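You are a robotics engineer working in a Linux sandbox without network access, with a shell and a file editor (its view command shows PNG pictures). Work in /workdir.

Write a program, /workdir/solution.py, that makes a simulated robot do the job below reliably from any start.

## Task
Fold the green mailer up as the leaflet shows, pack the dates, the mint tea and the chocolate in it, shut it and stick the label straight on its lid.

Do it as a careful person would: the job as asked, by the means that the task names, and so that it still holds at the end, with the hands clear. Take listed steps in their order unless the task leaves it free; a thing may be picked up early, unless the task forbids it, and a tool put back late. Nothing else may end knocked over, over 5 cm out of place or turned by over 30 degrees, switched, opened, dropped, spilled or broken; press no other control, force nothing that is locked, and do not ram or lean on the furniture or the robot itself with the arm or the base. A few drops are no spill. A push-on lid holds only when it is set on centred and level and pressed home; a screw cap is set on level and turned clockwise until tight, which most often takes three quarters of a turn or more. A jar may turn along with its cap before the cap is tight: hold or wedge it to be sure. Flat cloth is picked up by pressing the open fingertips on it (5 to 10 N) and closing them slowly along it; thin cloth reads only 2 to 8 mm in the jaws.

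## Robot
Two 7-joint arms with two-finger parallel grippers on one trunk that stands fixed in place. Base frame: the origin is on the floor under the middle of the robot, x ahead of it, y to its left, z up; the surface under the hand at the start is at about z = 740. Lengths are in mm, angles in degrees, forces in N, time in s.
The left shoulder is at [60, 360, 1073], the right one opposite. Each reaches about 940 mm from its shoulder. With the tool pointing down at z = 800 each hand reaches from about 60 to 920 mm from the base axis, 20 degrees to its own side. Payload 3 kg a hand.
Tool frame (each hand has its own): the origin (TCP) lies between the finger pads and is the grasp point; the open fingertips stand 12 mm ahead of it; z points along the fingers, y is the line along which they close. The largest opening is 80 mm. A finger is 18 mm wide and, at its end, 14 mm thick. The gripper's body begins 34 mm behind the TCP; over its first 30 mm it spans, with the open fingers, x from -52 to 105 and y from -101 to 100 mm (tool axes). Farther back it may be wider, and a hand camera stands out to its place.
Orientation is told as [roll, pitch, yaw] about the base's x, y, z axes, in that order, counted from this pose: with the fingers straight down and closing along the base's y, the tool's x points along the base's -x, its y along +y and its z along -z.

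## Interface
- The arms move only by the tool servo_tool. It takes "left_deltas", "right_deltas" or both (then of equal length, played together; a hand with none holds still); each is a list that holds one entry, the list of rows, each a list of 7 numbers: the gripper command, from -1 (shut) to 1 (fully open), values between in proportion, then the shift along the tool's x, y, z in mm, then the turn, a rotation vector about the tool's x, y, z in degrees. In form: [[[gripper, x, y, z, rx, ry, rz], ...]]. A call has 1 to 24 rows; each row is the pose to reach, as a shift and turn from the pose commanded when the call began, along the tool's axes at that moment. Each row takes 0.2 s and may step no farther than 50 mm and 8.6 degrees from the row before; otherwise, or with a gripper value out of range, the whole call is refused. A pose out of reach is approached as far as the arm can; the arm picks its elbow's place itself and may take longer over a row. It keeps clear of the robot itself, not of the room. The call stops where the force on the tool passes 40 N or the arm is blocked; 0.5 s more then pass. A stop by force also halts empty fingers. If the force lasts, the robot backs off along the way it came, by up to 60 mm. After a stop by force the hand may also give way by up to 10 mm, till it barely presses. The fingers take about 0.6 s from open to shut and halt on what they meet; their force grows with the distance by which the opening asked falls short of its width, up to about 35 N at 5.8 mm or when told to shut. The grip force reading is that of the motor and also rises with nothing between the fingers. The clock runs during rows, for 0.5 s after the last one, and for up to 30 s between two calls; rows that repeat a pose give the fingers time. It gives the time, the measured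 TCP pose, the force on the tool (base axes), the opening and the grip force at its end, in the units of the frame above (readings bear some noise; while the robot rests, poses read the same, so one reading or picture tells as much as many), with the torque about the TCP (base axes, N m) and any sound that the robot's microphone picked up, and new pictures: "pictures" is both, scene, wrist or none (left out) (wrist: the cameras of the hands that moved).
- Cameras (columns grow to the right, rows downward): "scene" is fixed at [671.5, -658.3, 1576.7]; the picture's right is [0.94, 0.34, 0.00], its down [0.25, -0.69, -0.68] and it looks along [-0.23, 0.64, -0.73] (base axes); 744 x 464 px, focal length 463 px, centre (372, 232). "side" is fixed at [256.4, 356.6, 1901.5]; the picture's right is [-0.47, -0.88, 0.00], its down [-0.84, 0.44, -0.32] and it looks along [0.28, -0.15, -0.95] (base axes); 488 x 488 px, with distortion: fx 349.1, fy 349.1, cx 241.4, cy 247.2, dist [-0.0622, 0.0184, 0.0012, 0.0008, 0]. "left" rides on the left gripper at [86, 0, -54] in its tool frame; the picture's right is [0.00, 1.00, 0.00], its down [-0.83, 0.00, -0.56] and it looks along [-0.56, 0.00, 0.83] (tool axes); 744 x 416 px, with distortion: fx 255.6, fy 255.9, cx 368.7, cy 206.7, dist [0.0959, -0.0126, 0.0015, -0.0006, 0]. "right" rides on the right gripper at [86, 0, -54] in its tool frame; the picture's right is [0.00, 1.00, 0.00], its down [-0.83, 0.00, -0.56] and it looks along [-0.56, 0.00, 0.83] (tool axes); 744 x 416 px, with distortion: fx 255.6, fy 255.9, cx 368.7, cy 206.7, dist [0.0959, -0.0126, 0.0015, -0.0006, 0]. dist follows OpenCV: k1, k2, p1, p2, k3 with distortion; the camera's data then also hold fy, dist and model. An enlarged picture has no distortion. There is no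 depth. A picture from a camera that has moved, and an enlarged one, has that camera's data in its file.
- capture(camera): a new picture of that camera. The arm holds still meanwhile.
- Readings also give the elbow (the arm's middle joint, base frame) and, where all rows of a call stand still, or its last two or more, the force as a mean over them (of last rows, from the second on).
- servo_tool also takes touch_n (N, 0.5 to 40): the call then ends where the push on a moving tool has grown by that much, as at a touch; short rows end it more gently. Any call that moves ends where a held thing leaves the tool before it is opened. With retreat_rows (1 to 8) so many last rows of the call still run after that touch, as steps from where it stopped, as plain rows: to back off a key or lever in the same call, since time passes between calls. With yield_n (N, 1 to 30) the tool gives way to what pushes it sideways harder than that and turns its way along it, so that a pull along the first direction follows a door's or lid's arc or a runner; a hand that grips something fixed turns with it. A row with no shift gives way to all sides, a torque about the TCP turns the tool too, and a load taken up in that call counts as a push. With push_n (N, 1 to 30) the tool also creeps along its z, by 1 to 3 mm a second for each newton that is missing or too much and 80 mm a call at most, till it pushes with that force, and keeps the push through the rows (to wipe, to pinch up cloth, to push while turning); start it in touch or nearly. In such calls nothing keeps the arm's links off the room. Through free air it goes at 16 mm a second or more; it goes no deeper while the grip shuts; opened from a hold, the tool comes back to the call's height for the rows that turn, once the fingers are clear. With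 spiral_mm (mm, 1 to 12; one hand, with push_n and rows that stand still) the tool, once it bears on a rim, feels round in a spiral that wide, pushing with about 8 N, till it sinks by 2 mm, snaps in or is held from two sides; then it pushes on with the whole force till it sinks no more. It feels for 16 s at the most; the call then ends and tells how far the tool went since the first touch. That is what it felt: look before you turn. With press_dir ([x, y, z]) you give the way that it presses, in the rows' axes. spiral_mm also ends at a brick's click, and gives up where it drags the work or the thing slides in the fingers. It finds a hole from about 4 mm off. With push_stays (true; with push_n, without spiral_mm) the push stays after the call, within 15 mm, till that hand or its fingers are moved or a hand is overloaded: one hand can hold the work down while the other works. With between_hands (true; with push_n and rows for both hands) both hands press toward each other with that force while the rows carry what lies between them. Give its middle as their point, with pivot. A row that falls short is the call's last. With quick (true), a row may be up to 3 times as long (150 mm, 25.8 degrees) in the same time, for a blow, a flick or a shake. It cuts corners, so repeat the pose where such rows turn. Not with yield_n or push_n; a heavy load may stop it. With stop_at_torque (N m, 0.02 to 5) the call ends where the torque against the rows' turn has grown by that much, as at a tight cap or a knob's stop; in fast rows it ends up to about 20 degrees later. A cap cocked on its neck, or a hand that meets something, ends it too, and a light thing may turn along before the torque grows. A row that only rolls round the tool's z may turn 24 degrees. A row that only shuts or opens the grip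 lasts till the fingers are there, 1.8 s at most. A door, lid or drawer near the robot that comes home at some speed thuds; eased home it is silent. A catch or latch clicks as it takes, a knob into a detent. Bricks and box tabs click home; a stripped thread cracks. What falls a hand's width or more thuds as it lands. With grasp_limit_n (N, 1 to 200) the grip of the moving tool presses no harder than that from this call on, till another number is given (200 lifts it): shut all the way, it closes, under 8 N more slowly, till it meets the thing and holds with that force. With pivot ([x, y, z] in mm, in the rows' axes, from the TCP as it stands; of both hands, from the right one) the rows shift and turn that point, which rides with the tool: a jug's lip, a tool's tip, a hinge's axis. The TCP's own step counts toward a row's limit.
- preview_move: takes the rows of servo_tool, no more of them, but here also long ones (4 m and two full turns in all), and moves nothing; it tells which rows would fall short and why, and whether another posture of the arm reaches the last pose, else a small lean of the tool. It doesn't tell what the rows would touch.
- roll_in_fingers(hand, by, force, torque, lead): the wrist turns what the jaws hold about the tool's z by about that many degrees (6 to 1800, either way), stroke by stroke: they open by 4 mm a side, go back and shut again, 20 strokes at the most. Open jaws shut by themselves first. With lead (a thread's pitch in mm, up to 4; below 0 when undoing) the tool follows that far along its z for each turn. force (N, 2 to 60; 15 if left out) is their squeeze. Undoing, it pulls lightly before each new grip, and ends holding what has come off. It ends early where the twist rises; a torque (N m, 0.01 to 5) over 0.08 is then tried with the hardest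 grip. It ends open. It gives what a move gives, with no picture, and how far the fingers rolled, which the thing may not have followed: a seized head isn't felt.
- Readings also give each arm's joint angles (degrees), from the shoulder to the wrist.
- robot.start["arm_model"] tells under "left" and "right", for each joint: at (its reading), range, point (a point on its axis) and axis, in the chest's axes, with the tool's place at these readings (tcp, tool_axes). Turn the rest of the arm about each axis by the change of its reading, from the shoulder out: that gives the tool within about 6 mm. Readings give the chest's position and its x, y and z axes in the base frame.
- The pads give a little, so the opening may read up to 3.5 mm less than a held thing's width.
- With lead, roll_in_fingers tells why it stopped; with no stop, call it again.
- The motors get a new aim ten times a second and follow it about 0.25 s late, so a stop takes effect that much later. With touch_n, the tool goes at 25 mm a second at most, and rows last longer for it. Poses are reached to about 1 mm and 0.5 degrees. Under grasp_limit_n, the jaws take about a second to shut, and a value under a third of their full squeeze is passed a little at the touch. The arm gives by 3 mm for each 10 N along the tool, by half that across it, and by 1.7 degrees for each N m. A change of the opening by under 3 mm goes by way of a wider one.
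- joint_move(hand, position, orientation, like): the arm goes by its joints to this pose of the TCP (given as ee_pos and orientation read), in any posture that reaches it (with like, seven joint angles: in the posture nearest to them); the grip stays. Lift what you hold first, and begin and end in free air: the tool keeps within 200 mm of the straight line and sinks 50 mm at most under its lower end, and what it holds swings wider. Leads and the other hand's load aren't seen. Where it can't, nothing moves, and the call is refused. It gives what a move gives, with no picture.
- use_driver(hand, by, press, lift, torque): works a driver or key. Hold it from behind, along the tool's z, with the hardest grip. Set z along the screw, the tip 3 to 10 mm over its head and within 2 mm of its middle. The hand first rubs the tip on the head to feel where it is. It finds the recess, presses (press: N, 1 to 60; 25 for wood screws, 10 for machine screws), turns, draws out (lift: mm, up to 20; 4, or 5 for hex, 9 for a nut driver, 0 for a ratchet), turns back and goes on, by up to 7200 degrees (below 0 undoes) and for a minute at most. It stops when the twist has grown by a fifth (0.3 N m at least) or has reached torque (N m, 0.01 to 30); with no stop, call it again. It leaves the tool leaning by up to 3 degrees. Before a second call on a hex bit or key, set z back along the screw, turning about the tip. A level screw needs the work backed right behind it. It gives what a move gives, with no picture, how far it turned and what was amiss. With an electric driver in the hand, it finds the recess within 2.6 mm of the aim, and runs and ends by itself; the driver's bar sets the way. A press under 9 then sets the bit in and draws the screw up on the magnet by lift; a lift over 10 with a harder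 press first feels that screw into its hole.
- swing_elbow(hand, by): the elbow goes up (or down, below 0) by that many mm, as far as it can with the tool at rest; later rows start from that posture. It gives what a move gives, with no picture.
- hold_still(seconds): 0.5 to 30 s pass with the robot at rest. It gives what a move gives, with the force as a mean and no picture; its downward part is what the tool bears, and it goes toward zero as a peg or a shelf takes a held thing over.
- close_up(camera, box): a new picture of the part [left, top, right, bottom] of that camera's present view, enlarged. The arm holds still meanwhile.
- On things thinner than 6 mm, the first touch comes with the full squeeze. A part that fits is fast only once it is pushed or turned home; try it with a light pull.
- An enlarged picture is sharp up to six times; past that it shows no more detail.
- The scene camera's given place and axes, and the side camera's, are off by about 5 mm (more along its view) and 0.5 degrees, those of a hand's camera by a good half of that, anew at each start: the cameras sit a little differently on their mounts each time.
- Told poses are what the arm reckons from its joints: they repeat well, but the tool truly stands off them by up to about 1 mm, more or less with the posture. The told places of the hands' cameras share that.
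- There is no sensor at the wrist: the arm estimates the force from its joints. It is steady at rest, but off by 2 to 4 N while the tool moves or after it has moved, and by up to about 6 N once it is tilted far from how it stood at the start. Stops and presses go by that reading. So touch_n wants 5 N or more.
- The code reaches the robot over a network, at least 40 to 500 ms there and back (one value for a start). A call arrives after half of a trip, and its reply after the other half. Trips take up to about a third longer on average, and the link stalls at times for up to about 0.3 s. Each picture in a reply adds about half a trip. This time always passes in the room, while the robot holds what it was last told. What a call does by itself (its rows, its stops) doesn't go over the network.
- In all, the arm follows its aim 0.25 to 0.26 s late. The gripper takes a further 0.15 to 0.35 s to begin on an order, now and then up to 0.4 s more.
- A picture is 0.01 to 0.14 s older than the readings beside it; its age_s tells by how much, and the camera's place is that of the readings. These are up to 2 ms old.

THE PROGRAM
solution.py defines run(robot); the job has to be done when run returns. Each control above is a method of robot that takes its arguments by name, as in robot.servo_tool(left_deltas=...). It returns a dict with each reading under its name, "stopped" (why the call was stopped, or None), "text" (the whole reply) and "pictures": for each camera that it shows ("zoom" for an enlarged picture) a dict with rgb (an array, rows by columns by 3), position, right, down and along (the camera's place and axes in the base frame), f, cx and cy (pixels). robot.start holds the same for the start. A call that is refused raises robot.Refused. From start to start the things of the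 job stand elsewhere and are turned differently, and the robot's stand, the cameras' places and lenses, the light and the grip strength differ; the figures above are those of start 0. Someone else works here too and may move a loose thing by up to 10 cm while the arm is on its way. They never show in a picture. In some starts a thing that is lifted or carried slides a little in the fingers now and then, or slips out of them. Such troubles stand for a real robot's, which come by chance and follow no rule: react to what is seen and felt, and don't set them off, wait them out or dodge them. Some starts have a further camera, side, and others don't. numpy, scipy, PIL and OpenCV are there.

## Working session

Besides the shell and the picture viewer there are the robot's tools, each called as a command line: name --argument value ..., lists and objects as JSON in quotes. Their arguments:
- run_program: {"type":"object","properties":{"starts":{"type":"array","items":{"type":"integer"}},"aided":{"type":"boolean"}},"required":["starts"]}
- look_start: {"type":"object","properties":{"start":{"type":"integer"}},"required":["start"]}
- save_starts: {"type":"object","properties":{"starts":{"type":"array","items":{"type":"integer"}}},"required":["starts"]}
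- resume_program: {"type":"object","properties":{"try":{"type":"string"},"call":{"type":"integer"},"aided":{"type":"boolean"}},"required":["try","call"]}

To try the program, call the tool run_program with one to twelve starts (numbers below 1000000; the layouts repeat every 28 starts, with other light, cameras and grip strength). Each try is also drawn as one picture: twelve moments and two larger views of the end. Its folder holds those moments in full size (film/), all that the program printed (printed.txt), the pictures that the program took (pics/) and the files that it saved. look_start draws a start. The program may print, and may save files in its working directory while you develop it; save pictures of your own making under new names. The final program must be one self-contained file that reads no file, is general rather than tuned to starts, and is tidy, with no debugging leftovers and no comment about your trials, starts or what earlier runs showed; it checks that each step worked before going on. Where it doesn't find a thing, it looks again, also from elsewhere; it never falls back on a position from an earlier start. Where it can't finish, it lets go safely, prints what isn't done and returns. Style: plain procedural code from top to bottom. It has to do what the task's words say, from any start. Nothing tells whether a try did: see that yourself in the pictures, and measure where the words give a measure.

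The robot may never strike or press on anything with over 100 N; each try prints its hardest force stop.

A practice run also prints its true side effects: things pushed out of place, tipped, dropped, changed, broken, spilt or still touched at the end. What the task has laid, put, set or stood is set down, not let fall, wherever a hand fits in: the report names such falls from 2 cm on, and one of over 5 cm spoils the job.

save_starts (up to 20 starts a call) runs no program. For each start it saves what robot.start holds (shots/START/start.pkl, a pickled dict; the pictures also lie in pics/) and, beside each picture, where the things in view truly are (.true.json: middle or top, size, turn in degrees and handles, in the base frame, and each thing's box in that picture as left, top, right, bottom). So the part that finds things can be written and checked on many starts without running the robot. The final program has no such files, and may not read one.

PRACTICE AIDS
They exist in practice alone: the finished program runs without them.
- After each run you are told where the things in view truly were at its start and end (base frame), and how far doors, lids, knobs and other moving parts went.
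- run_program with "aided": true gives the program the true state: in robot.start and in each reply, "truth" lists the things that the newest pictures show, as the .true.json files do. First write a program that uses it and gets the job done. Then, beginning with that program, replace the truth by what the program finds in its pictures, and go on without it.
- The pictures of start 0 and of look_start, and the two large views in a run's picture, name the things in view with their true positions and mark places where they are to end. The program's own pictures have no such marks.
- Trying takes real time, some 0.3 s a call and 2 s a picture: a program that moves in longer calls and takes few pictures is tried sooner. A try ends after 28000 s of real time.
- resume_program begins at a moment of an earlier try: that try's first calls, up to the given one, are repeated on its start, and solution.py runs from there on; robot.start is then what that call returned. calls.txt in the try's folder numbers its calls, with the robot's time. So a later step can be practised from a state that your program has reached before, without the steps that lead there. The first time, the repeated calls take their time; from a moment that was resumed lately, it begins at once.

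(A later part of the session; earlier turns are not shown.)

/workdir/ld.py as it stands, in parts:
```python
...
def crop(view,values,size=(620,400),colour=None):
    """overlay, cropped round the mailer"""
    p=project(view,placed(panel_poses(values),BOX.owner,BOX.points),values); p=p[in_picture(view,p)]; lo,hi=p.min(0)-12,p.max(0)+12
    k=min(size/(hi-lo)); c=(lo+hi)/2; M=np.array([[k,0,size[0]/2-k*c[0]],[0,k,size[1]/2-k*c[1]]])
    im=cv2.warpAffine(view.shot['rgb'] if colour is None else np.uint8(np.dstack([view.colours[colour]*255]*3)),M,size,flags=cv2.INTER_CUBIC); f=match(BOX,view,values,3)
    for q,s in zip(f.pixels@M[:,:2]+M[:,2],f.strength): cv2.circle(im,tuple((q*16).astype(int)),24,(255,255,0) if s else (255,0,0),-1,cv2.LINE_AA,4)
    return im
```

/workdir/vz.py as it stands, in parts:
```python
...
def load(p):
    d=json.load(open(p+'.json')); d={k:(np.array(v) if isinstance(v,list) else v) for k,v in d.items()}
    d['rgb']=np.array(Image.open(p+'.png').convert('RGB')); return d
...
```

```bash
cd /workdir; ls runs/099_start516862 runs/099_start516862/film; ls runs/099_start516862/pics | grep png | tail -70 | tr '\n' ' '; cat src/70_lid.py
```

```text
runs/099_start516862:
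calls.txt
film
film.png
pics
printed.txt
solution.py

runs/099_start516862/film:
00_0s.png
01_50s.png
02_84s.png
03_129s.png
04_187s.png
05_269s.png
06_378s.png
07_530s.png
08_739s.png
09_867s.png
10_1016s.png
11_1147s.png
267_left.png 268_left.png 269_right.png 277_left.png 278_right.png 281_left.png 282_right.png 291_left.png 292_right.png 303_left.png 304_right.png 311_left.png 312_right.png 326_left.png 327_right.png 342_right.png 343_left.png 344_right.png 353_left.png 354_right.png 361_left.png 362_right.png 365_left.png 366_right.png 377_left.png 378_right.png 384_left.png 385_right.png 396_left.png 397_right.png 407_left.png 408_right.png 416_left.png 417_right.png 420_left.png 422_left.png 429_left.png 430_right.png 436_left.png 438_left.png 440_left.png 448_left.png 449_right.png 455_left.png 457_left.png 459_left.png 467_left.png 468_right.png 474_left.png 480_left.png 481_right.png 483_left.png 484_right.png 491_left.png 492_right.png 499_left.png 500_right.png 514_left.png 515_right.png 516_left.png 517_right.png 520_right.png 522_right.png 528_left.png 541_left.png 542_right.png 543_left.png 544_right.png 589_left.png 590_right.png 
def beside_lid(s, behind, y, up, grip=FIST, roll=0, lean=90, point=TIP, recline=0):
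    """The hand lies level beside the upright lid, `behind` its plane and `up` from the table along it."""
    slope = known['back'] + known['lid'] - recline
    x, z = lid_hinge() + (up - HEIGHT) * unit(slope) + behind * unit(slope - 90)
    return at(x, s * y, z, s * 90, lx=90 - slope - roll, ly=s * lean, grip=grip, point=point)


def lid_hinge():
    return (WALL_X, HALF_CARD) + HEIGHT * unit(known['back'])


def fold_wing(attempt, hand):
    def arc(angle):
        y, ahead = 52 * unit(angle) + HALF_CARD * unit(angle - 90)
        return finger(-ahead, 92 + y, (0, s * BACK, 12))

    def finger(behind, y, point=TIP):
        roll = max(0, 82 - known['back'] - known['lid'])  # keeps the hand's body level above the table
        return beside_lid(s, behind, y, 130, roll=roll, lean=90 if hand == 'left' else 80, point=point)

    s, wing = SIDE[hand], f'{hand} wing'
    if hand == 'left':
        hold_side_wall()
    else:
        hold_front_wall('left', 'right')
    go(hand, beside_lid(s, 30, 200, 240, lean=50), finger(30, 190), finger(28, 144), step=25)
    go(hand, *[arc(angle) for angle in range(0, 91, 10)], finger(-55, 80), finger(-48, 56), step=5)
    if hand == 'right':
        known.update(back=83.0, lid=1.0)  # the last push leans the back wall as far as its ears let it
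    go(hand, finger(-22 + 2 * min(attempt, 2), 56), step=5)
    dwell(5)
    go(hand, finger(-50, 56), finger(-55, 100), finger(-55, 150), step=10)
    park(hand, by(hand, y=s * 50, z=60))
    known[wing] = 93.0
    look({wing: (60, 114)})
    require(wing, 91 - attempt)


def fold_tuck(attempt):
    """Pinch the tuck flap, break the lid's own crease with this long lever, then bend the flap."""
    def pinch(angle, y, grip, recline=0):
        up, ahead = 42 * unit(angle)
        return beside_lid(1, -ahead, y, HEIGHT + LID_DEPTH + up, grip, roll=angle, recline=recline)

    hold_side_wall()
    start = known['tuck']
    go('left', at(0, 190, 200, grip=50), pinch(start, 150, 50), pinch(start, 62, 50), step=25)
    go('left', pinch(start, 62, 0), wait=3)
    if not attempt:
        go('left', *[pinch(start, 62, 0, recline) for recline in (8, 16, 23, 12, 0)], step=5)
    go('left', *[pinch(angle, 62, 0) for angle in np.linspace(start, 100, 17)])
    dwell(3)
    go('left', *[pinch(angle, 62, 0) for angle in range(96, 59, -6)], *[pinch(60, 62, 40)] * 4)
    go('left', pinch(60, 140, 40), step=13)
    park('left', by('left', y=60))
    known['tuck'] = 56.0
    look({'lid': (-18, 12), 'tuck': (0, 90), 'left wing': (-21, 9)})
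    require('tuck', 42, 80)


def open_lid(attempt):
    """Bend the lid far back by its wing, to make room for the hand that packs."""
    def edge(angle, out=63.5, y=70):
        x, z = (60, 74) + 57 * unit(angle) + out * unit(angle + 90)
        return at(x, y, z, 90, lx=-angle, ly=90, grip=FIST, point=(-8.8, 0, 12))

    hold_side_wall()
    go('left', edge(83, 78, 150), step=25)
    go('left', edge(83, 78), step=13)
    go('left', *[edge(angle) for angle in (83, *range(70, -11, -10))], step=6)
    dwell(4)
    go('left', *[edge(angle) for angle in (0, 10, 20, 30)], edge(30, 80), edge(30, 80, 140), step=10)
    park('left')
    known['lid'] = -60.0
    look({'lid': (-81, 24)})
    require('lid', -90, -48)


# ---------------------------------------------------------------- packing

GRIP_INSET = 19  # a good is taken this near to one end, so that its other end can dip to the box's floor
CARRY_HEIGHT = 142
GOODS_GRIP = 10  # keeps a carton from swinging down, and does not crush it


def floor_for(name):
    return 2 * HALF_CARD + GOODS_HEIGHT * list(GOODS).index(name)


def seek_good(name):
    """Look for a good from high up, at one place after the other."""
    for x, y in (room.places[name][:2, 3], (known['x'], known['y'] + 60), (500, 350), (620, 450)):
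        settle('left', by('left', z=max(0, 200 - tip('left')[2])),
               at(np.clip(x, 420, 640), y, 260, -45, 14, -14, 80, frame=shift(0, 0, known['z'])))
        frame = find_good([picture('left')], name, (x, y), 260)
        if frame is not None:
            return frame
    raise Setback(f'the {name} was not found')


def over_good(name):
    """Bring the open hand down over a good until it stays put; gives its frame, with y toward the robot."""
    frame = room.places[name]
    for height in (130, 55, 55, 55, 55, 55):
        x, y = frame[:2, 3]
        bearing = np.degrees(np.arctan2(y - SHOULDER['left'][1], x - SHOULDER['left'][0]))
        grasp = shift(x, y, known['z'] + BOARD_HEIGHT) @ turn(z=wrap(yaw_of(frame), bearing - 30, 180) + 90)
        way = [at(0, 25, up, -90, grip=80, frame=grasp) for up in (190, height)]
        near = np.linalg.norm(rig.aim['left'][:2, 3] - (x, y)) < 90
        settle('left', *(way[1:] if near else [by('left', z=max(0, 190 - tip('left')[2])), *way]))
        if height > 100:
            raise_elbow('left')
        view = picture('left')
        found = find_good([view], name, (x, y), 130)
        frame = room.places[name] = seek_good(name) if found is None else found
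        if all(abs(into(mailer(), frame[:3, 3])[:2]) < (WALL_X, WALL_Y + 30)):
            raise Setback(f'the {name} lies on the box')
        if height < 100 and np.linalg.norm(frame[:2, 3] - (x, y)) < 8 and found is not None:
            return shift(*frame[:3, 3]) @ turn(z=wrap(yaw_of(frame) + 90, yaw_of(grasp), 180)), view
    raise Setback(f'the {name} does not stay put')


def hemmed_in(view, name, grasp, y):
    """Whether another good lies where the fingers would go down beside this one."""
    xs = np.outer((-1, 1), GOODS[name][1] / 2 + np.arange(4, 24, 1.5))
    pixels = [project(view, out_of(grasp, grid(xs, y + np.arange(-12, 13, 2), z))) for z in (0, GOODS_HEIGHT)]
    return any(np.minimum(*[sample(view, other, layer) for layer in pixels]).mean() > 0.02
               for other in GOODS if other != name)


def take_good(name, lean):
    """Grip a good by its near end, after pushing that out from between its neighbours if need be."""
    def finger(y, z, grip, ly=lean):
        return at(0, y, z, -90, ly=ly, grip=grip, frame=grasp)

    length, width = GOODS[name]
    y = length / 2 - GRIP_INSET
    grasp, view = over_good(name)
    push = next((push for push in range(0, 51, 10) if not hemmed_in(view, name, grasp, y + push)), 50)
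    if push:
        go('left', finger(-length / 2 - 20, 50, FIST, 12), finger(-length / 2 - 20, 20, FIST, 12), step=13)
        go('left', finger(-length / 2 - 20, 4, FIST, 12), finger(push - length / 2 - 6, 4, FIST, 12), step=5, touch_n=9)
        go('left', finger(push - length / 2 - 15, 4, FIST, 12), finger(push - length / 2 - 15, 55, FIST, 12), step=13)
        grasp, view = over_good(name)
        if hemmed_in(view, name, grasp, y):
            raise Setback(f'there is no room for the fingers beside the {name}')
    go('left', finger(y, 24, width + 12), step=13, wait=2)
    feel('left', finger(y, 0 if push else 3.5 - BOARD_HEIGHT, None))
    floor = tip('left')[2] - BOARD_HEIGHT
    if floor > 6:
        raise Setback(f'the fingers met something beside the {name}')
    z = 4 if floor > -3 else 4 - BOARD_HEIGHT  # the good lies on the board, or beside it
    go('left', finger(y, z, None), finger(y, z, 0), wait=7, grasp_limit_n=GOODS_GRIP)
    rig.carried = width, finger(y, CARRY_HEIGHT - BOARD_HEIGHT, None), finger(y, z, None)
    check_grip(name)
    go('left', finger(y, 20, 0), rig.carried[1], step=20)
    check_grip(name)


def check_grip(name):
    if abs(opening('left') - GOODS[name][1]) > 8:
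        raise Setback(f'the {name} is not in the fingers')


def look_into_box(name):
    """Where a good lies in the mailer's frame, as seen from straight above the left wall."""
    settle('left', by('left', z=max(0, 150 - tip('left')[2])), at(-5, 45, 170, -90, ly=-22, grip=80))
    frame = find_good([picture('left')], name, out_of(mailer(), (0, 60, 0))[:2], 170, floor_for(name))
    if frame is None:
        return np.inf, np.inf
    room.places[name] = frame
    return into(mailer(), frame[:3, 3])[:2]


def set_right(name):
    """Tells whether a good lies in the box, after laying it flat and dragging it out of the flaps' way."""
    def sweep(beyond, z):  # along the top of the left wall, toward the side where the good's foot stands
        return at(np.clip(x, -20, 15), 100 + (beyond if y > 100 else -beyond), z, lx=-15, grip=FIST)

    def fingertip(x, y, z):  # the hand is rolled so that one finger reaches deep into the box
        return at(np.clip(x, -22, 22), y + 25, z, ly=-30, grip=80, point=(0, -54, 12))

    x, y = look_into_box(name)
    if abs(x) < 70 and 45 < y < 160:
        go('left', sweep(-60, 140), step=25)
        go('left', sweep(-60, 82), sweep(50, 82), step=5)
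        x, y = look_into_box(name)
    for _ in range(4):
        if abs(x) > WALL_X or abs(y) > 45:
            return False
        if x > -15 and abs(y) + GOODS[name][0] / 2 < 82:
            break
        above = floor_for(name) + GOODS_HEIGHT + 6
        settle('left', fingertip(x, y, 130), fingertip(x, y, 90), step=25)
        feel('left', fingertip(x, y, above), step=5)
        go('left', *[by('left')] * 10, by('left', 5 - x, -y), step=4, push_n=6, press_dir=downward('left'))
        x, y = look_into_box(name)
    return True


def pack(attempt, name):
    """Lay a good on the stack in the box; the hand's body comes to just above the walls."""
    def put(z, grip=0, ly=0):
        return at(3, length / 2 - GRIP_INSET, z, -90, ly=ly, grip=grip)

    length, width = GOODS[name]
    lean, depth = ((16, 36), (7, 36), (0, 40))[list(GOODS).index(name)]
    if known['lid'] > -35:
        open_lid(attempt)
    hold_side_wall()
    if attempt and set_right(name):
        return
    take_good(name, lean)
    go('left', at(0, 220, CARRY_HEIGHT, -90, ly=lean), step=25)
    approach('left', lambda: [put(CARRY_HEIGHT, ly=lean), put(CARRY_HEIGHT)], step=20)
    check_grip(name)
    go('left', put(100), step=13)
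    go('left', put(depth), step=5, touch_n=15)
    check_grip(name)
    rig.carried = None
    go('left', by('left', grip=width + 7), wait=5)
    go('left', put(100, None), step=8, grasp_limit_n=200)
    if not set_right(name):
        raise Setback(f'the {name} is not in the box')


# ---------------------------------------------------------------- shutting

def lead_lid_in():
    """Raise the lid, take lid and tuck flap as a roof between the fingers and lead the flap into the box."""
    def hinge(angle):
        return np.array([np.interp(angle, (20, 80), (60, 50)), HEIGHT + HALF_CARD])

    def peg(angle, y=72, above=0):
        x, z = hinge(angle) + 78 * unit(angle) + np.interp(angle, (10, 30, 80, 105), (13, 17, 17, 11)) * unit(angle - 90)
        return at(x, y, z + above, 90, lx=np.interp(angle, (25, 100), (0, 75)), ly=90, grip=FIST)

    def roof(angle, below_ridge, roll, lean=90):
        x, z = hinge(angle) + (LID_DEPTH - below_ridge) * unit(angle) + HALF_CARD * unit(angle - 90)
        return at(x, 66, z, 90, lx=roll, ly=lean, grip=54, point=(-8.8, -27, 12))

    hold_side_wall()
    go('left', at(20, 160, 200, grip=FIST), peg(10, 140, 100), peg(10, 125), step=25)
    go('left', *[peg(angle) for angle in range(10, 111, 10)], step=10)
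    go('left', roof(105, 20, 75), step=5, wait=1)
    known.update(back=89.0, lid=10.0)
    look({'lid': (-12, 24)})
    go('left', *[roof(*place) for place in ((108, 20, 50), (111, 22, 29), (116, 30, 17), (122, 38, 7), (128, 46, -3),
                                            (133, 50, -7), (140, 51, -12), (147, 52, -16), (153, 52, -18))], step=3, swing=5)
    go('left', roof(158, 46, -14, 88), roof(164, 40, -6, 85), roof(170, 38, 0, 82), step=2)
    del rig.holds['right']
    settle('right', by('right', z=15), by('right', y=-40, z=60), step=13)


def shut_lid(attempt):
    """The right hand takes the lid over from the left one and presses it home."""
    if known['lid'] < 60:
        lead_lid_in()
    go('right', at(-40, -100, 160, grip=FIST), at(-40, -60, 160, 90), at(-38, -20, 115, 90), step=25)
    go('right', at(-38, -20, 84, 90), step=3, touch_n=20)
    go('left', by('left', z=20), by('left', x=70, y=100, z=90), step=20)
    go('right', by('right'), wait=20, push_n=14)
    park('left')
    go('right', by('right', z=20), step=1.5)
    park('right', by('right', z=60))
    known.update(lid=91.0, tuck=88.0)
    look({'back': (90, 90), 'lid': (40, 94)})
    require('lid', 81)
    known.update(lid=91.0, tuck=88.0)
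    rig.latched += ['back', 'tuck', 'left wing', 'right wing']
```

```bash
cd /workdir && cat src/90_run.py; grep -n capture runs/099_start516862/calls.txt | tail -60 | tr '\n' ';'
```

```text
# ---------------------------------------------------------------- the job

def free_hands(attempt):
    for hand in sorted(SIDE, key=lambda hand: hand in rig.holds):
        let_go(hand)
    look()


STEPS = [
    ('finding the things', 3, survey),
    ('raising the front wall', 8, raise_front_wall),
    ('raising the back wall', 8, raise_back_wall),
    ('folding the back wall', 4, fold_back_wall),
    ('straightening the lid', 4, straighten_lid),
    ('folding the front wall', 4, fold_front_wall),
    ('changing hands', 4, free_hands),
    ('folding the left ears', 4, fold_ears, 'left'),
    ('rolling the left wall in', 6, roll_side_wall, 'left'),
    ('changing hands', 4, free_hands),
    ('folding the right ears', 4, fold_ears, 'right'),
    ('rolling the right wall in', 6, roll_side_wall, 'right'),
    ('folding the right wing', 4, fold_wing, 'right'),
    ('changing hands', 4, free_hands),
    ('folding the tuck flap', 4, fold_tuck),
    ('folding the left wing', 4, fold_wing, 'left'),
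    ('opening the lid wide', 4, open_lid),
    *[(f'packing the {name}', 6, pack, name) for name in GOODS],
    ('changing hands', 4, free_hands),
    ('shutting the lid', 4, shut_lid),
    ('sticking the label on', 4, stick_label),
    ('pressing the label down', 4, press_label)]


def clear_away():
    """Let go with the working hand, then with the holding one; a hand that is hemmed in gets further turns."""
    busy = sorted(SIDE, key=lambda hand: hand in rig.holds)
    for hand in busy * 3:
        try:
            if hand in busy:
                let_go(hand)
                busy.remove(hand)
        except (Setback, rig.robot.Refused):
            rig.carried = None
            if tip(hand)[2] > 120:
                go_home(hand)


def perform(what, tries, step, *arguments):
    """Do one step; after a setback let go, look afresh and try again. Tells whether it worked."""
    for attempt in range(tries):
        room.margin = 25 if attempt < 2 else 40  # after two setbacks the hands are given more room
        try:
            if attempt and step is not survey:
                look(thorough=True)
            step(attempt, *arguments)
            return True
        except (Setback, rig.robot.Refused) as setback:
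            print(f'Setback in {what}: {setback}')
            clear_away()
    return False


def run(robot):
    rig.robot, rig.reply = robot, robot.start
    for hand in SIDE:
        rig.aim[hand], rig.grip[hand] = measured(hand), opening(hand)
    for index, step in enumerate(STEPS):
        if not perform(*step):
            print('Not done:', '; '.join(step[0] for step in STEPS[index:]))
            return
    print('The mailer is folded, packed, shut and labelled.')
262:262 553.4 s capture;268:268 572.1 s capture;269:269 572.3 s capture;282:282 602.9 s capture;283:283 603.1 s capture;297:297 640.9 s capture;298:298 641.1 s capture;299:299 641.3 s capture;307:307 670.4 s capture;308:308 670.6 s capture;315:315 682.9 s capture;316:316 683.1 s capture;319:319 691.6 s capture;320:320 691.8 s capture;330:330 716.0 s capture;331:331 716.2 s capture;337:337 723.7 s capture;338:338 723.9 s capture;348:348 755.6 s capture;349:349 755.8 s capture;358:358 786.9 s capture;359:359 787.0 s capture;367:367 813.6 s capture;368:368 813.8 s capture;370:370 820.3 s capture;372:372 822.7 s capture;379:379 841.2 s capture;380:380 841.4 s capture;386:386 853.3 s capture;388:388 858.5 s capture;390:390 860.9 s capture;397:397 879.6 s capture;398:398 879.8 s capture;404:404 891.9 s capture;406:406 897.0 s capture;408:408 899.4 s capture;415:415 917.6 s capture;416:416 917.9 s capture;422:422 929.5 s capture;428:428 944.8 s capture;429:429 945.0 s capture;431:431 950.4 s capture;432:432 950.6 s capture;439:439 959.1 s capture;440:440 959.3 s capture;446:446 975.1 s capture;447:447 975.3 s capture;460:460 1020.8 s capture;461:461 1021.0 s capture;462:462 1021.8 s capture;463:463 1022.0 s capture;466:466 1029.0 s capture;468:468 1033.7 s capture;474:474 1053.1 s capture;486:486 1083.2 s capture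;487:487 1083.5 s capture;488:488 1083.9 s capture;489:489 1084.2 s capture;533:533 1146.2 s capture;534:534 1146.4 s capture;
```

```bash
cd /workdir && cat > x/inbox.py <<'E'
import sys,glob,json,os,numpy as np
from PIL import Image, ImageDraw
runs=sys.argv[1:]
rows=[]
for r in runs:
    fs=sorted(glob.glob(f'runs/{r}/pics/*_left.png'))
    out=[]
    for f in fs:
        n=int(os.path.basename(f)[:3])
        if n<300 or os.path.exists(f'runs/{r}/pics/{n+1:03d}_right.png'): continue
        j=json.load(open(f[:-4]+'.json'))
        p=j.get('position') or j['camera']['position']
        out.append((f,p))
    ymin=min(p[1] for f,p in out)
    rows.append([f for f,p in out if p[1]<ymin+25])
m=max(map(len,rows))
W=Image.new('RGB',(480*m,268*len(rows)))
for i,row in enumerate(rows):
    for k,f in enumerate(row):
        im=Image.open(f).resize((480,268)); ImageDraw.Draw(im).text((4,4),f[5:],fill=(255,0,0)); W.paste(im,(480*k,268*i))
W.save('x/inbox.png')
E
python3 x/inbox.py 099_start300501 099_start214879 099_start516862 099_start758923
python3 - <<'E'
from PIL import Image, ImageDraw
import glob
ds=sorted(glob.glob('/workdir/runs/099_*'))
W=Image.new('RGB',(4*400,3*280))
for i,d in enumerate(ds):
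    f=sorted(glob.glob(d+'/pics/*_right.png'))[-1]
    im=Image.open(f).crop((344,20,744,300))
    ImageDraw.Draw(im).text((4,4),d[14:],fill=(255,0,0))
    W.paste(im,((i%4)*400,(i//4)*280))
W.save('/workdir/x/ends099.png')
E
```

```text
(no output)
```

View /workdir/x/inbox.png

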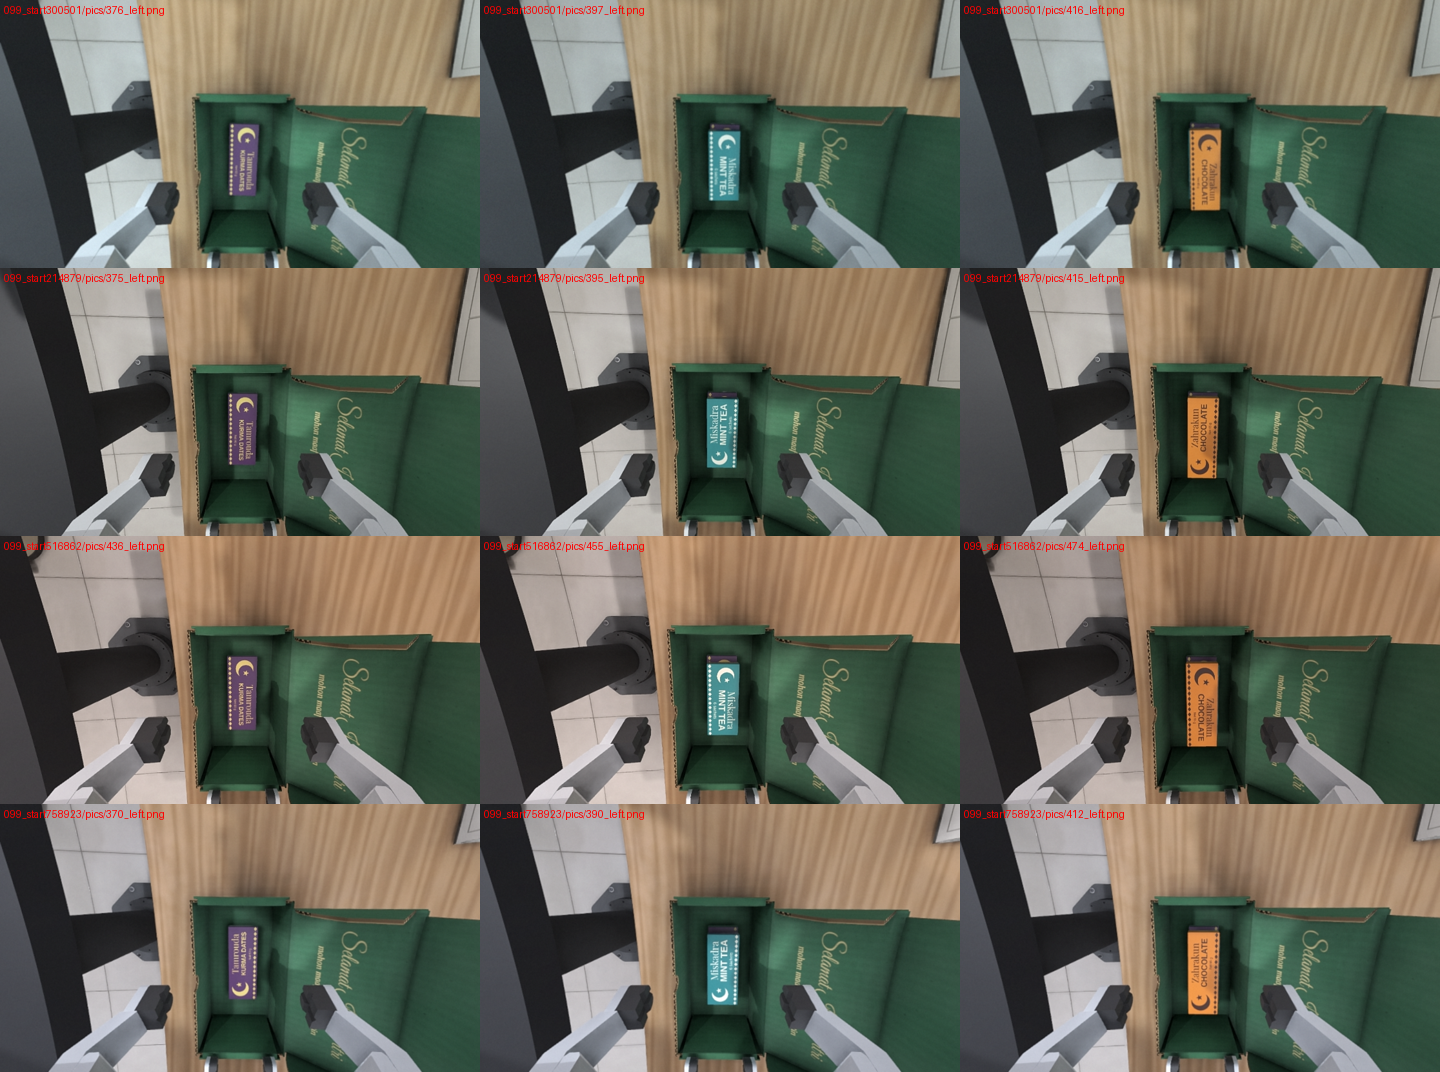

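View /workdir/x/ends099.png

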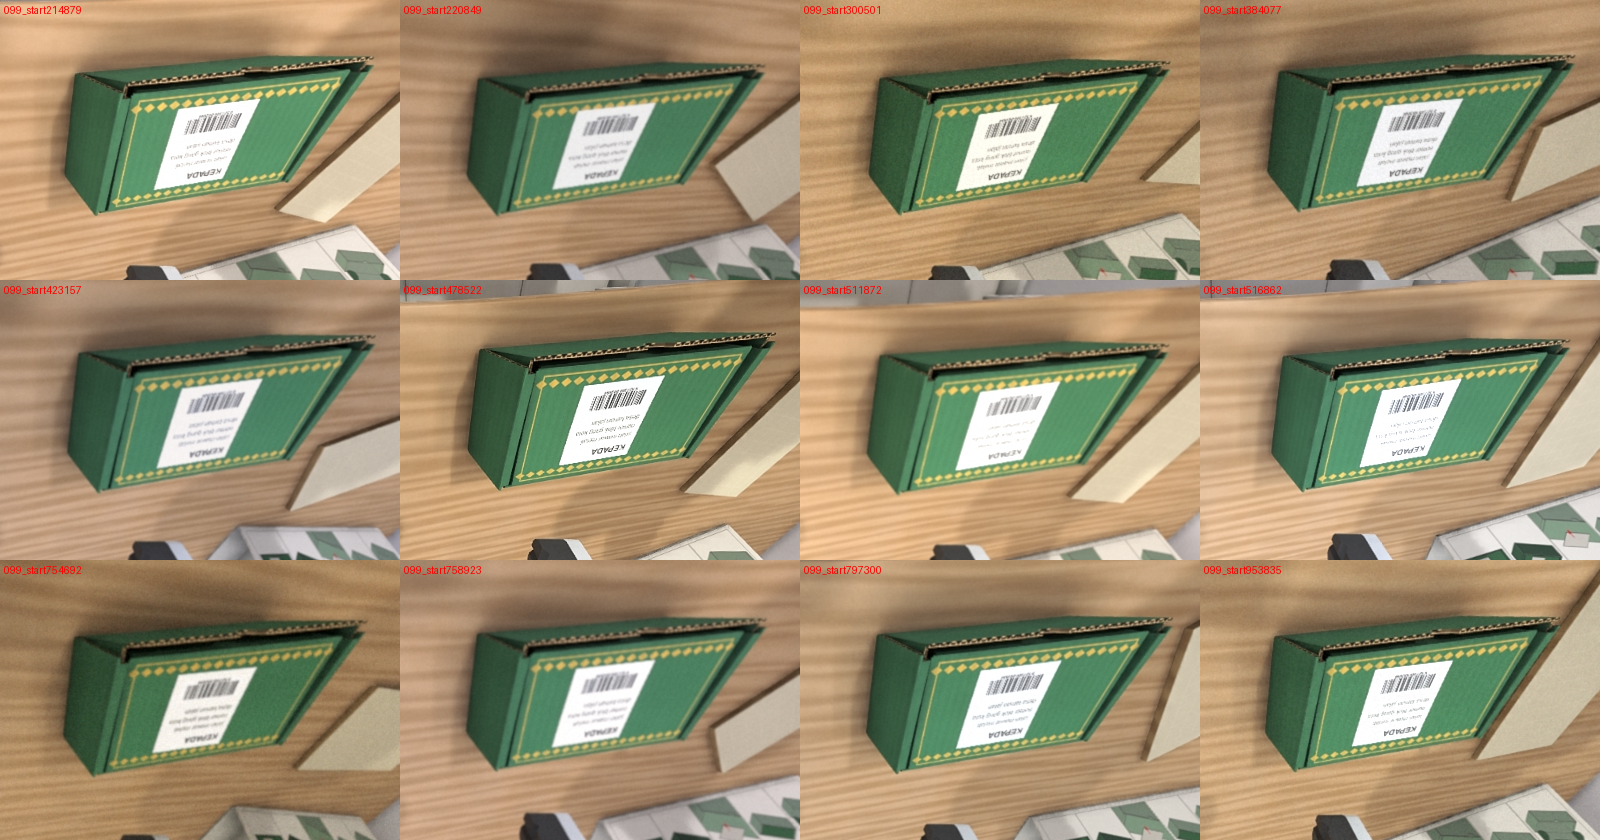

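run_program --starts '[422034,829716,453653,742279,768180,446104,335433,902820,384487,677714,208258,217126]' --aided false

```text
start 422034: the program ran to its end; ended at 1031 s after 474 calls; force stops 0; side effects: none; picture: runs/100_start422034/film.png
truly, at the start (base frame, mm): green mailer middle [475.0, 122.0, 741.0], turned -63.0 degrees; dates middle [484.0, 504.0, 757.0], turned 66.0 degrees; green mailer inside top [479.0, 124.0, 743.0], turned -63.0 degrees; mint tea middle [561.0, 469.0, 757.0], turned 66.0 degrees; chocolate middle [639.0, 434.0, 757.0], turned 66.0 degrees; label middle [528.0, -293.0, 815.0], turned -127.0 degrees; green mailer left inner wall middle [374.0, 317.0, 741.0], turned to 0.0 degrees (shut 90.0, open 0.0); green mailer left wall top middle [392.0, 282.0, 741.0], turned to -0.0 degrees (shut 90.0, open 0.0); beige work board middle [561.0, 469.0, 744.0], turned 66.0 degrees; green mailer left outer wall middle [411.0, 247.0, 741.0], turned to -0.0 degrees (shut 90.0, open 0.0); green mailer left back ear middle [495.0, 271.0, 741.0], turned to 0.0 degrees (shut 90.0, open 0.0); green mailer right outer wall middle [539.0, -2.0, 741.0], turned to -0.0 degrees (shut 90.0, open 0.0); green mailer right wall top middle [558.0, -37.0, 741.0], turned to 0.0 degrees (shut 90.0, open 0.0); green mailer right back ear middle [608.0, 53.0, 741.0], turned to 0.0 degrees (shut 90.0, open 0.0); green mailer right front ear middle [455.0, -26.0, 741.0], turned to -0.0 degrees (shut 90.0, open 0.0); green mailer left lid wing middle [574.0, 308.0, 741.0], turned to 0.0 degrees (shut 90.0, open 0.0)
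truly, at the end (base frame, mm): green mailer middle [468.0, 29.0, 741.0], turned -90.0 degrees; green mailer inside top [472.0, 29.0, 743.0], turned -90.0 degrees; mint tea middle [472.0, 28.0, 767.0], turned -90.0 degrees; chocolate middle [471.0, 29.0, 783.0], turned -91.0 degrees; label middle [467.0, 12.0, 814.0], turned -89.0 degrees; green mailer right wall top middle [468.0, -71.0, 815.0], turned to 89.9 degrees (shut 90.0, open 0.0); green mailer left wall top middle [468.0, 129.0, 815.0], turned to 86.0 degrees (shut 90.0, open 0.0); green mailer right outer wall middle [468.0, -75.0, 778.0], turned to 89.6 degrees (shut 90.0, open 0.0); green mailer left outer wall middle [468.0, 132.0, 778.0], turned to 89.6 degrees (shut 90.0, open 0.0); green mailer right front ear middle [435.0, -71.0, 779.0], turned to 89.4 degrees (shut 90.0, open 0.0); green mailer left front ear middle [435.0, 129.0, 779.0], turned to 89.4 degrees (shut 90.0, open 0.0); green mailer right lid wing middle [470.0, -62.0, 785.0], turned to 93.5 degrees (shut 90.0, open 0.0); green mailer left lid wing middle [470.0, 119.0, 785.0], turned to 94.0 degrees (shut 90.0, open 0.0); green mailer left inner wall middle [468.0, 125.0, 779.0], turned to 93.4 degrees (shut 90.0, open 0.0); green mailer right inner wall middle [468.0, -68.0, 779.0], turned to 89.6 degrees (shut 90.0, open 0.0); green mailer right back ear middle [496.0, -71.0, 776.0], turned to 89.5 degrees (shut 90.0, open 0.0)
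truly, parts that move: green mailer left inner wall turns from 90 (shut) to 0 (open) degrees: 0 at the start, -0.1 to 109.1 on the way, 93.4 at the end; green mailer left wall top turns from 90 (shut) to 0 (open) degrees: -0 at the start, -0.5 to 90.4 on the way, 86 at the end; green mailer left outer wall turns from 90 (shut) to 0 (open) degrees: -0 at the start, -0.1 to 90.3 on the way, 89.6 at the end; green mailer left back ear turns from 90 (shut) to 0 (open) degrees: 0 at the start, -27.5 to 147.2 on the way, 89.5 at the end; green mailer right outer wall turns from 90 (shut) to 0 (open) degrees: -0 at the start, -0 to 90.3 on the way, 89.6 at the end; green mailer right wall top turns from 90 (shut) to 0 (open) degrees: 0 at the start, 0 to 90.4 on the way, 89.9 at the end; green mailer right back ear turns from 90 (shut) to 0 (open) degrees: 0 at the start, -27.5 to 145.6 on the way, 89.5 at the end; green mailer right front ear turns from 90 (shut) to 0 (open) degrees: -0 at the start, -16.8 to 150.3 on the way, 89.4 at the end
The label lies 1.0 degrees off square.
The mailer is folded, packed, shut and labelled.

start 829716: the program ran to its end; ended at 1361 s after 533 calls; force stops 1, the hardest at 40 N; side effects: none; picture: runs/100_start829716/film.png
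truly, at the start (base frame, mm): green mailer middle [592.0, 91.0, 741.0], turned -119.0 degrees; dates middle [620.0, 380.0, 757.0], turned -153.0 degrees; green mailer inside top [595.0, 89.0, 743.0], turned -119.0 degrees; mint tea middle [582.0, 456.0, 757.0], turned -153.0 degrees; chocolate middle [544.0, 532.0, 757.0], turned -153.0 degrees; label middle [625.0, -308.0, 815.0], turned -108.0 degrees; green mailer right back ear middle [608.0, -58.0, 741.0], turned to 0.0 degrees (shut 90.0, open 0.0); green mailer right wall top middle [505.0, -66.0, 741.0], turned to 0.0 degrees (shut 90.0, open 0.0); green mailer right outer wall middle [524.0, -31.0, 741.0], turned to -0.0 degrees (shut 90.0, open 0.0); green mailer right inner wall middle [486.0, -100.0, 741.0], turned to 0.0 degrees (shut 90.0, open 0.0); green mailer right lid wing middle [686.0, -97.0, 741.0], turned to 0.0 degrees (shut 90.0, open 0.0); green mailer right front ear middle [457.0, 26.0, 741.0], turned to -0.0 degrees (shut 90.0, open 0.0); green mailer back wall middle [669.0, 49.0, 741.0], turned to -0.0 degrees (shut 90.0, open 0.0); green mailer lid middle [745.0, 7.0, 741.0], turned to -0.0 degrees (shut 90.0, open 0.0); beige work board middle [582.0, 456.0, 744.0], turned -153.0 degrees; label feeder middle [670.0, -323.0, 777.0], turned -108.0 degrees
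truly, at the end (base frame, mm): green mailer middle [530.0, 30.0, 741.0], turned -92.0 degrees; dates middle [535.0, 34.0, 751.0], turned 89.0 degrees; green mailer inside top [534.0, 30.0, 743.0], turned -92.0 degrees; mint tea middle [535.0, 32.0, 767.0], turned 89.0 degrees; chocolate middle [535.0, 30.0, 783.0], turned 88.0 degrees; label middle [528.0, 13.0, 814.0], turned -92.0 degrees; green mailer right wall top middle [527.0, -70.0, 814.0], turned to 94.4 degrees (shut 90.0, open 0.0); green mailer left wall top middle [532.0, 130.0, 815.0], turned to 85.4 degrees (shut 90.0, open 0.0); green mailer right outer wall middle [527.0, -74.0, 778.0], turned to 89.7 degrees (shut 90.0, open 0.0); green mailer left outer wall middle [532.0, 133.0, 778.0], turned to 89.6 degrees (shut 90.0, open 0.0); green mailer right front ear middle [495.0, -69.0, 778.0], turned to 89.4 degrees (shut 90.0, open 0.0); green mailer right lid wing middle [530.0, -61.0, 785.0], turned to 93.5 degrees (shut 90.0, open 0.0); green mailer left front ear middle [500.0, 131.0, 778.0], turned to 89.4 degrees (shut 90.0, open 0.0); green mailer right inner wall middle [527.0, -66.0, 778.0], turned to 85.0 degrees (shut 90.0, open 0.0); green mailer left lid wing middle [535.0, 119.0, 786.0], turned to 95.3 degrees (shut 90.0, open 0.0); green mailer left inner wall middle [532.0, 126.0, 779.0], turned to 94.0 degrees (shut 90.0, open 0.0)
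truly, parts that move: green mailer right back ear turns from 90 (shut) to 0 (open) degrees: 0 at the start, -27.2 to 147.3 on the way, 89.5 at the end; green mailer right wall top turns from 90 (shut) to 0 (open) degrees: 0 at the start, -0.1 to 94.6 on the way, 94.4 at the end; green mailer right outer wall turns from 90 (shut) to 0 (open) degrees: -0 at the start, -0 to 90.4 on the way, 89.7 at the end; green mailer right inner wall turns from 90 (shut) to 0 (open) degrees: 0 at the start, -0.1 to 110.3 on the way, 85 at the end; green mailer right lid wing turns from 90 (shut) to 0 (open) degrees: 0 at the start, 0 to 158.9 on the way, 93.5 at the end; green mailer right front ear turns from 90 (shut) to 0 (open) degrees: -0 at the start, -14.3 to 148.7 on the way, 89.4 at the end; green mailer back wall turns from 90 (shut) to 0 (open) degrees: -0 at the start, -0 to 147.6 on the way, 91.1 at the end; green mailer lid turns from 90 (shut) to 0 (open) degrees: -0 at the start, -92.4 to 93.5 on the way, 91.6 at the end
Setback in raising the front wall: the front stands at 10 degrees
Setback in raising the back wall: stopped in row 3 (left hand): the force on the tool passed its limit at 40 N (the readings are from after the stop); the commanded pose is now the measured one
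The label lies 0.2 degrees off square.
The mailer is folded, packed, shut and labelled.

start 453653: the program ran to its end; ended at 1144 s after 491 calls; force stops 0; side effects: none; picture: runs/100_start453653/film.png
truly, at the start (base frame, mm): green mailer middle [501.0, -42.0, 741.0], turned -93.0 degrees; dates middle [560.0, 454.0, 757.0], turned 14.0 degrees; green mailer inside top [505.0, -42.0, 743.0], turned -93.0 degrees; mint tea middle [581.0, 372.0, 757.0], turned 14.0 degrees; chocolate middle [601.0, 289.0, 757.0], turned 14.0 degrees; label middle [585.0, -425.0, 815.0], turned -108.0 degrees; green mailer right back ear middle [581.0, -170.0, 741.0], turned to 0.0 degrees (shut 90.0, open 0.0); green mailer right outer wall middle [493.0, -182.0, 741.0], turned to -0.0 degrees (shut 90.0, open 0.0); green mailer right wall top middle [491.0, -222.0, 741.0], turned to 0.0 degrees (shut 90.0, open 0.0); green mailer back wall middle [590.0, -47.0, 741.0], turned to -0.0 degrees (shut 90.0, open 0.0); green mailer right lid wing middle [668.0, -171.0, 741.0], turned to 0.0 degrees (shut 90.0, open 0.0); green mailer right inner wall middle [489.0, -260.0, 741.0], turned to 0.0 degrees (shut 90.0, open 0.0); green mailer right front ear middle [408.0, -160.0, 741.0], turned to -0.0 degrees (shut 90.0, open 0.0); green mailer lid middle [676.0, -52.0, 741.0], turned to -0.0 degrees (shut 90.0, open 0.0); green mailer front wall middle [414.0, -37.0, 741.0], turned to -0.0 degrees (shut 90.0, open 0.0); beige work board middle [581.0, 372.0, 744.0], turned 14.0 degrees
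truly, at the end (base frame, mm): green mailer middle [479.0, -47.0, 741.0], turned -91.0 degrees; dates middle [484.0, -44.0, 751.0], turned -92.0 degrees; mint tea middle [482.0, -47.0, 767.0], turned -91.0 degrees; chocolate middle [482.0, -46.0, 783.0], turned -91.0 degrees; label middle [476.0, -64.0, 814.0], turned -91.0 degrees; green mailer right wall top middle [476.0, -147.0, 814.0], turned to 93.9 degrees (shut 90.0, open 0.0); green mailer left wall top middle [481.0, 53.0, 815.0], turned to 84.9 degrees (shut 90.0, open 0.0); green mailer right outer wall middle [476.0, -150.0, 778.0], turned to 89.6 degrees (shut 90.0, open 0.0); green mailer left outer wall middle [481.0, 57.0, 778.0], turned to 89.6 degrees (shut 90.0, open 0.0); green mailer right front ear middle [444.0, -146.0, 778.0], turned to 89.4 degrees (shut 90.0, open 0.0); green mailer left front ear middle [449.0, 54.0, 778.0], turned to 89.4 degrees (shut 90.0, open 0.0); green mailer right lid wing middle [479.0, -137.0, 785.0], turned to 94.6 degrees (shut 90.0, open 0.0); green mailer left lid wing middle [483.0, 43.0, 786.0], turned to 95.1 degrees (shut 90.0, open 0.0); green mailer right inner wall middle [477.0, -143.0, 778.0], turned to 85.6 degrees (shut 90.0, open 0.0); green mailer left inner wall middle [481.0, 50.0, 779.0], turned to 94.5 degrees (shut 90.0, open 0.0); green mailer left back ear middle [509.0, 53.0, 776.0], turned to 89.5 degrees (shut 90.0, open 0.0)
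truly, parts that move: green mailer right back ear turns from 90 (shut) to 0 (open) degrees: 0 at the start, -27.8 to 148.4 on the way, 89.5 at the end; green mailer right outer wall turns from 90 (shut) to 0 (open) degrees: -0 at the start, -0 to 90.4 on the way, 89.6 at the end; green mailer right wall top turns from 90 (shut) to 0 (open) degrees: 0 at the start, 0 to 96.7 on the way, 93.9 at the end; green mailer back wall turns from 90 (shut) to 0 (open) degrees: -0 at the start, -0 to 147.9 on the way, 91.1 at the end; green mailer right lid wing turns from 90 (shut) to 0 (open) degrees: 0 at the start, 0 to 161.5 on the way, 94.6 at the end; green mailer right inner wall turns from 90 (shut) to 0 (open) degrees: 0 at the start, 0 to 109.3 on the way, 85.6 at the end; green mailer right front ear turns from 90 (shut) to 0 (open) degrees: -0 at the start, -16 to 148.8 on the way, 89.4 at the end; green mailer lid turns from 90 (shut) to 0 (open) degrees: -0 at the start, -94.9 to 93.6 on the way, 91.6 at the end
Setback in packing the chocolate: stopped in row 11 (left hand): the held thing left the tool; the commanded pose is now the measured one
The label lies 0.1 degrees off square.
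The mailer is folded, packed, shut and labelled.

start 742279: the program ran to its end; ended at 1279 s after 482 calls; force stops 0; side effects: none; picture: runs/100_start742279/film.png
truly, at the start (base frame, mm): green mailer middle [525.0, -3.0, 741.0], turned -74.0 degrees; dates middle [472.0, 378.0, 757.0], turned 105.0 degrees; green mailer inside top [528.0, -2.0, 743.0], turned -74.0 degrees; mint tea middle [554.0, 401.0, 757.0], turned 105.0 degrees; chocolate middle [636.0, 423.0, 757.0], turned 105.0 degrees; label middle [566.0, -367.0, 815.0], turned -102.0 degrees; green mailer front wall middle [440.0, -27.0, 741.0], turned to -0.0 degrees (shut 90.0, open 0.0); green mailer right front ear middle [475.0, -145.0, 741.0], turned to -0.0 degrees (shut 90.0, open 0.0); green mailer right outer wall middle [563.0, -137.0, 741.0], turned to -0.0 degrees (shut 90.0, open 0.0); green mailer back wall middle [609.0, 21.0, 741.0], turned to -0.0 degrees (shut 90.0, open 0.0); green mailer right wall top middle [574.0, -176.0, 741.0], turned to 0.0 degrees (shut 90.0, open 0.0); green mailer left front ear middle [408.0, 91.0, 741.0], turned to -0.0 degrees (shut 90.0, open 0.0); green mailer right back ear middle [642.0, -97.0, 741.0], turned to 0.0 degrees (shut 90.0, open 0.0); green mailer left outer wall middle [486.0, 132.0, 741.0], turned to -0.0 degrees (shut 90.0, open 0.0); green mailer right inner wall middle [585.0, -213.0, 741.0], turned to 0.0 degrees (shut 90.0, open 0.0); green mailer left back ear middle [574.0, 139.0, 741.0], turned to 0.0 degrees (shut 90.0, open 0.0)
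truly, at the end (base frame, mm): green mailer middle [488.0, 25.0, 741.0], turned -91.0 degrees; dates middle [494.0, 28.0, 751.0], turned 90.0 degrees; green mailer inside top [492.0, 25.0, 743.0], turned -91.0 degrees; mint tea middle [493.0, 26.0, 767.0], turned 88.0 degrees; chocolate middle [493.0, 25.0, 783.0], turned 88.0 degrees; label middle [488.0, 13.0, 814.0], turned -91.0 degrees; green mailer right wall top middle [487.0, -75.0, 814.0], turned to 94.5 degrees (shut 90.0, open 0.0); green mailer left wall top middle [489.0, 125.0, 815.0], turned to 85.4 degrees (shut 90.0, open 0.0); green mailer right outer wall middle [486.0, -78.0, 778.0], turned to 89.7 degrees (shut 90.0, open 0.0); green mailer left outer wall middle [490.0, 129.0, 778.0], turned to 89.6 degrees (shut 90.0, open 0.0); green mailer right front ear middle [455.0, -74.0, 778.0], turned to 89.4 degrees (shut 90.0, open 0.0); green mailer left front ear middle [458.0, 126.0, 778.0], turned to 89.4 degrees (shut 90.0, open 0.0); green mailer right lid wing middle [489.0, -64.0, 786.0], turned to 95.6 degrees (shut 90.0, open 0.0); green mailer left lid wing middle [492.0, 115.0, 786.0], turned to 95.3 degrees (shut 90.0, open 0.0); green mailer left inner wall middle [489.0, 122.0, 779.0], turned to 94.0 degrees (shut 90.0, open 0.0); green mailer right inner wall middle [487.0, -71.0, 778.0], turned to 84.9 degrees (shut 90.0, open 0.0)
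truly, parts that move: green mailer front wall turns from 90 (shut) to 0 (open) degrees: -0 at the start, -0 to 145 on the way, 84.8 at the end; green mailer right front ear turns from 90 (shut) to 0 (open) degrees: -0 at the start, -19 to 147.3 on the way, 89.4 at the end; green mailer right outer wall turns from 90 (shut) to 0 (open) degrees: -0 at the start, -0 to 90.4 on the way, 89.7 at the end; green mailer back wall turns from 90 (shut) to 0 (open) degrees: -0 at the start, -0 to 148 on the way, 91.1 at the end; green mailer right wall top turns from 90 (shut) to 0 (open) degrees: 0 at the start, 0 to 95 on the way, 94.5 at the end; green mailer left front ear turns from 90 (shut) to 0 (open) degrees: -0 at the start, -19 to 150 on the way, 89.4 at the end; green mailer right back ear turns from 90 (shut) to 0 (open) degrees: 0 at the start, -27.8 to 147.3 on the way, 89.5 at the end; green mailer left outer wall turns from 90 (shut) to 0 (open) degrees: -0 at the start, -0 to 90.4 on the way, 89.6 at the end
The label lies 0.3 degrees off square.
The mailer is folded, packed, shut and labelled.

start 768180: the program ran to its end; ended at 1052 s after 493 calls; force stops 0; side effects: none; picture: runs/100_start768180/film.png
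truly, at the start (base frame, mm): green mailer middle [644.0, 0.0, 741.0], turned 94.0 degrees; dates middle [421.0, 379.0, 757.0], turned 121.0 degrees; green mailer inside top [640.0, 0.0, 743.0], turned 94.0 degrees; mint tea middle [494.0, 422.0, 757.0], turned 121.0 degrees; chocolate middle [567.0, 465.0, 757.0], turned 120.0 degrees; label middle [514.0, -341.0, 815.0], turned -64.0 degrees; beige work board middle [494.0, 422.0, 744.0], turned 121.0 degrees; green mailer left outer wall middle [654.0, -139.0, 741.0], turned to -0.0 degrees (shut 90.0, open 0.0); green mailer left wall top middle [657.0, -179.0, 741.0], turned to 0.0 degrees (shut 90.0, open 0.0); green mailer left inner wall middle [659.0, -218.0, 741.0], turned to 0.0 degrees (shut 90.0, open 0.0); green mailer left front ear middle [739.0, -116.0, 741.0], turned to -0.0 degrees (shut 90.0, open 0.0); green mailer left back ear middle [566.0, -128.0, 741.0], turned to 0.0 degrees (shut 90.0, open 0.0); label feeder middle [557.0, -320.0, 777.0], turned -64.0 degrees; green mailer front wall middle [732.0, 6.0, 741.0], turned to 0.0 degrees (shut 90.0, open 0.0); green mailer right inner wall middle [629.0, 218.0, 741.0], turned to 0.0 degrees (shut 90.0, open 0.0); green mailer back wall middle [556.0, -6.0, 741.0], turned to -0.0 degrees (shut 90.0, open 0.0)
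truly, at the end (base frame, mm): green mailer middle [468.0, 24.0, 741.0], turned -91.0 degrees; dates middle [473.0, 27.0, 751.0], turned 89.0 degrees; green mailer inside top [472.0, 24.0, 743.0], turned -91.0 degrees; label middle [467.0, 8.0, 814.0], turned -91.0 degrees; green mailer right wall top middle [466.0, -76.0, 814.0], turned to 94.5 degrees (shut 90.0, open 0.0); green mailer left wall top middle [470.0, 124.0, 815.0], turned to 86.1 degrees (shut 90.0, open 0.0); green mailer right outer wall middle [466.0, -79.0, 778.0], turned to 89.7 degrees (shut 90.0, open 0.0); green mailer left outer wall middle [470.0, 128.0, 778.0], turned to 89.6 degrees (shut 90.0, open 0.0); green mailer right front ear middle [434.0, -75.0, 778.0], turned to 89.4 degrees (shut 90.0, open 0.0); green mailer left front ear middle [439.0, 125.0, 778.0], turned to 89.4 degrees (shut 90.0, open 0.0); green mailer right lid wing middle [469.0, -66.0, 786.0], turned to 95.0 degrees (shut 90.0, open 0.0); green mailer left lid wing middle [473.0, 114.0, 786.0], turned to 94.9 degrees (shut 90.0, open 0.0); green mailer right inner wall middle [466.0, -72.0, 778.0], turned to 85.0 degrees (shut 90.0, open 0.0); green mailer left inner wall middle [470.0, 121.0, 779.0], turned to 93.4 degrees (shut 90.0, open 0.0); green mailer right back ear middle [494.0, -77.0, 776.0], turned to 89.5 degrees (shut 90.0, open 0.0); green mailer left back ear middle [498.0, 124.0, 776.0], turned to 89.5 degrees (shut 90.0, open 0.0)
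truly, parts that move: green mailer left outer wall turns from 90 (shut) to 0 (open) degrees: -0 at the start, -0 to 90.3 on the way, 89.6 at the end; green mailer left wall top turns from 90 (shut) to 0 (open) degrees: 0 at the start, -0.6 to 94.1 on the way, 86.1 at the end; green mailer left inner wall turns from 90 (shut) to 0 (open) degrees: 0 at the start, -0.1 to 109.5 on the way, 93.4 at the end; green mailer left front ear turns from 90 (shut) to 0 (open) degrees: -0 at the start, -17.2 to 148.5 on the way, 89.4 at the end; green mailer left back ear turns from 90 (shut) to 0 (open) degrees: 0 at the start, -27.8 to 147.3 on the way, 89.5 at the end; green mailer front wall turns from 90 (shut) to 0 (open) degrees: 0 at the start, 0 to 144.3 on the way, 84.8 at the end; green mailer right inner wall turns from 90 (shut) to 0 (open) degrees: 0 at the start, 0 to 111.9 on the way, 85 at the end; green mailer back wall turns from 90 (shut) to 0 (open) degrees: -0 at the start, -0 to 148.2 on the way, 91.1 at the end
The label lies 0.5 degrees off square.
The mailer is folded, packed, shut and labelled.

start 446104: the program ran to its end; ended at 1084 s after 491 calls; force stops 0; side effects: none; picture: runs/100_start446104/film.png
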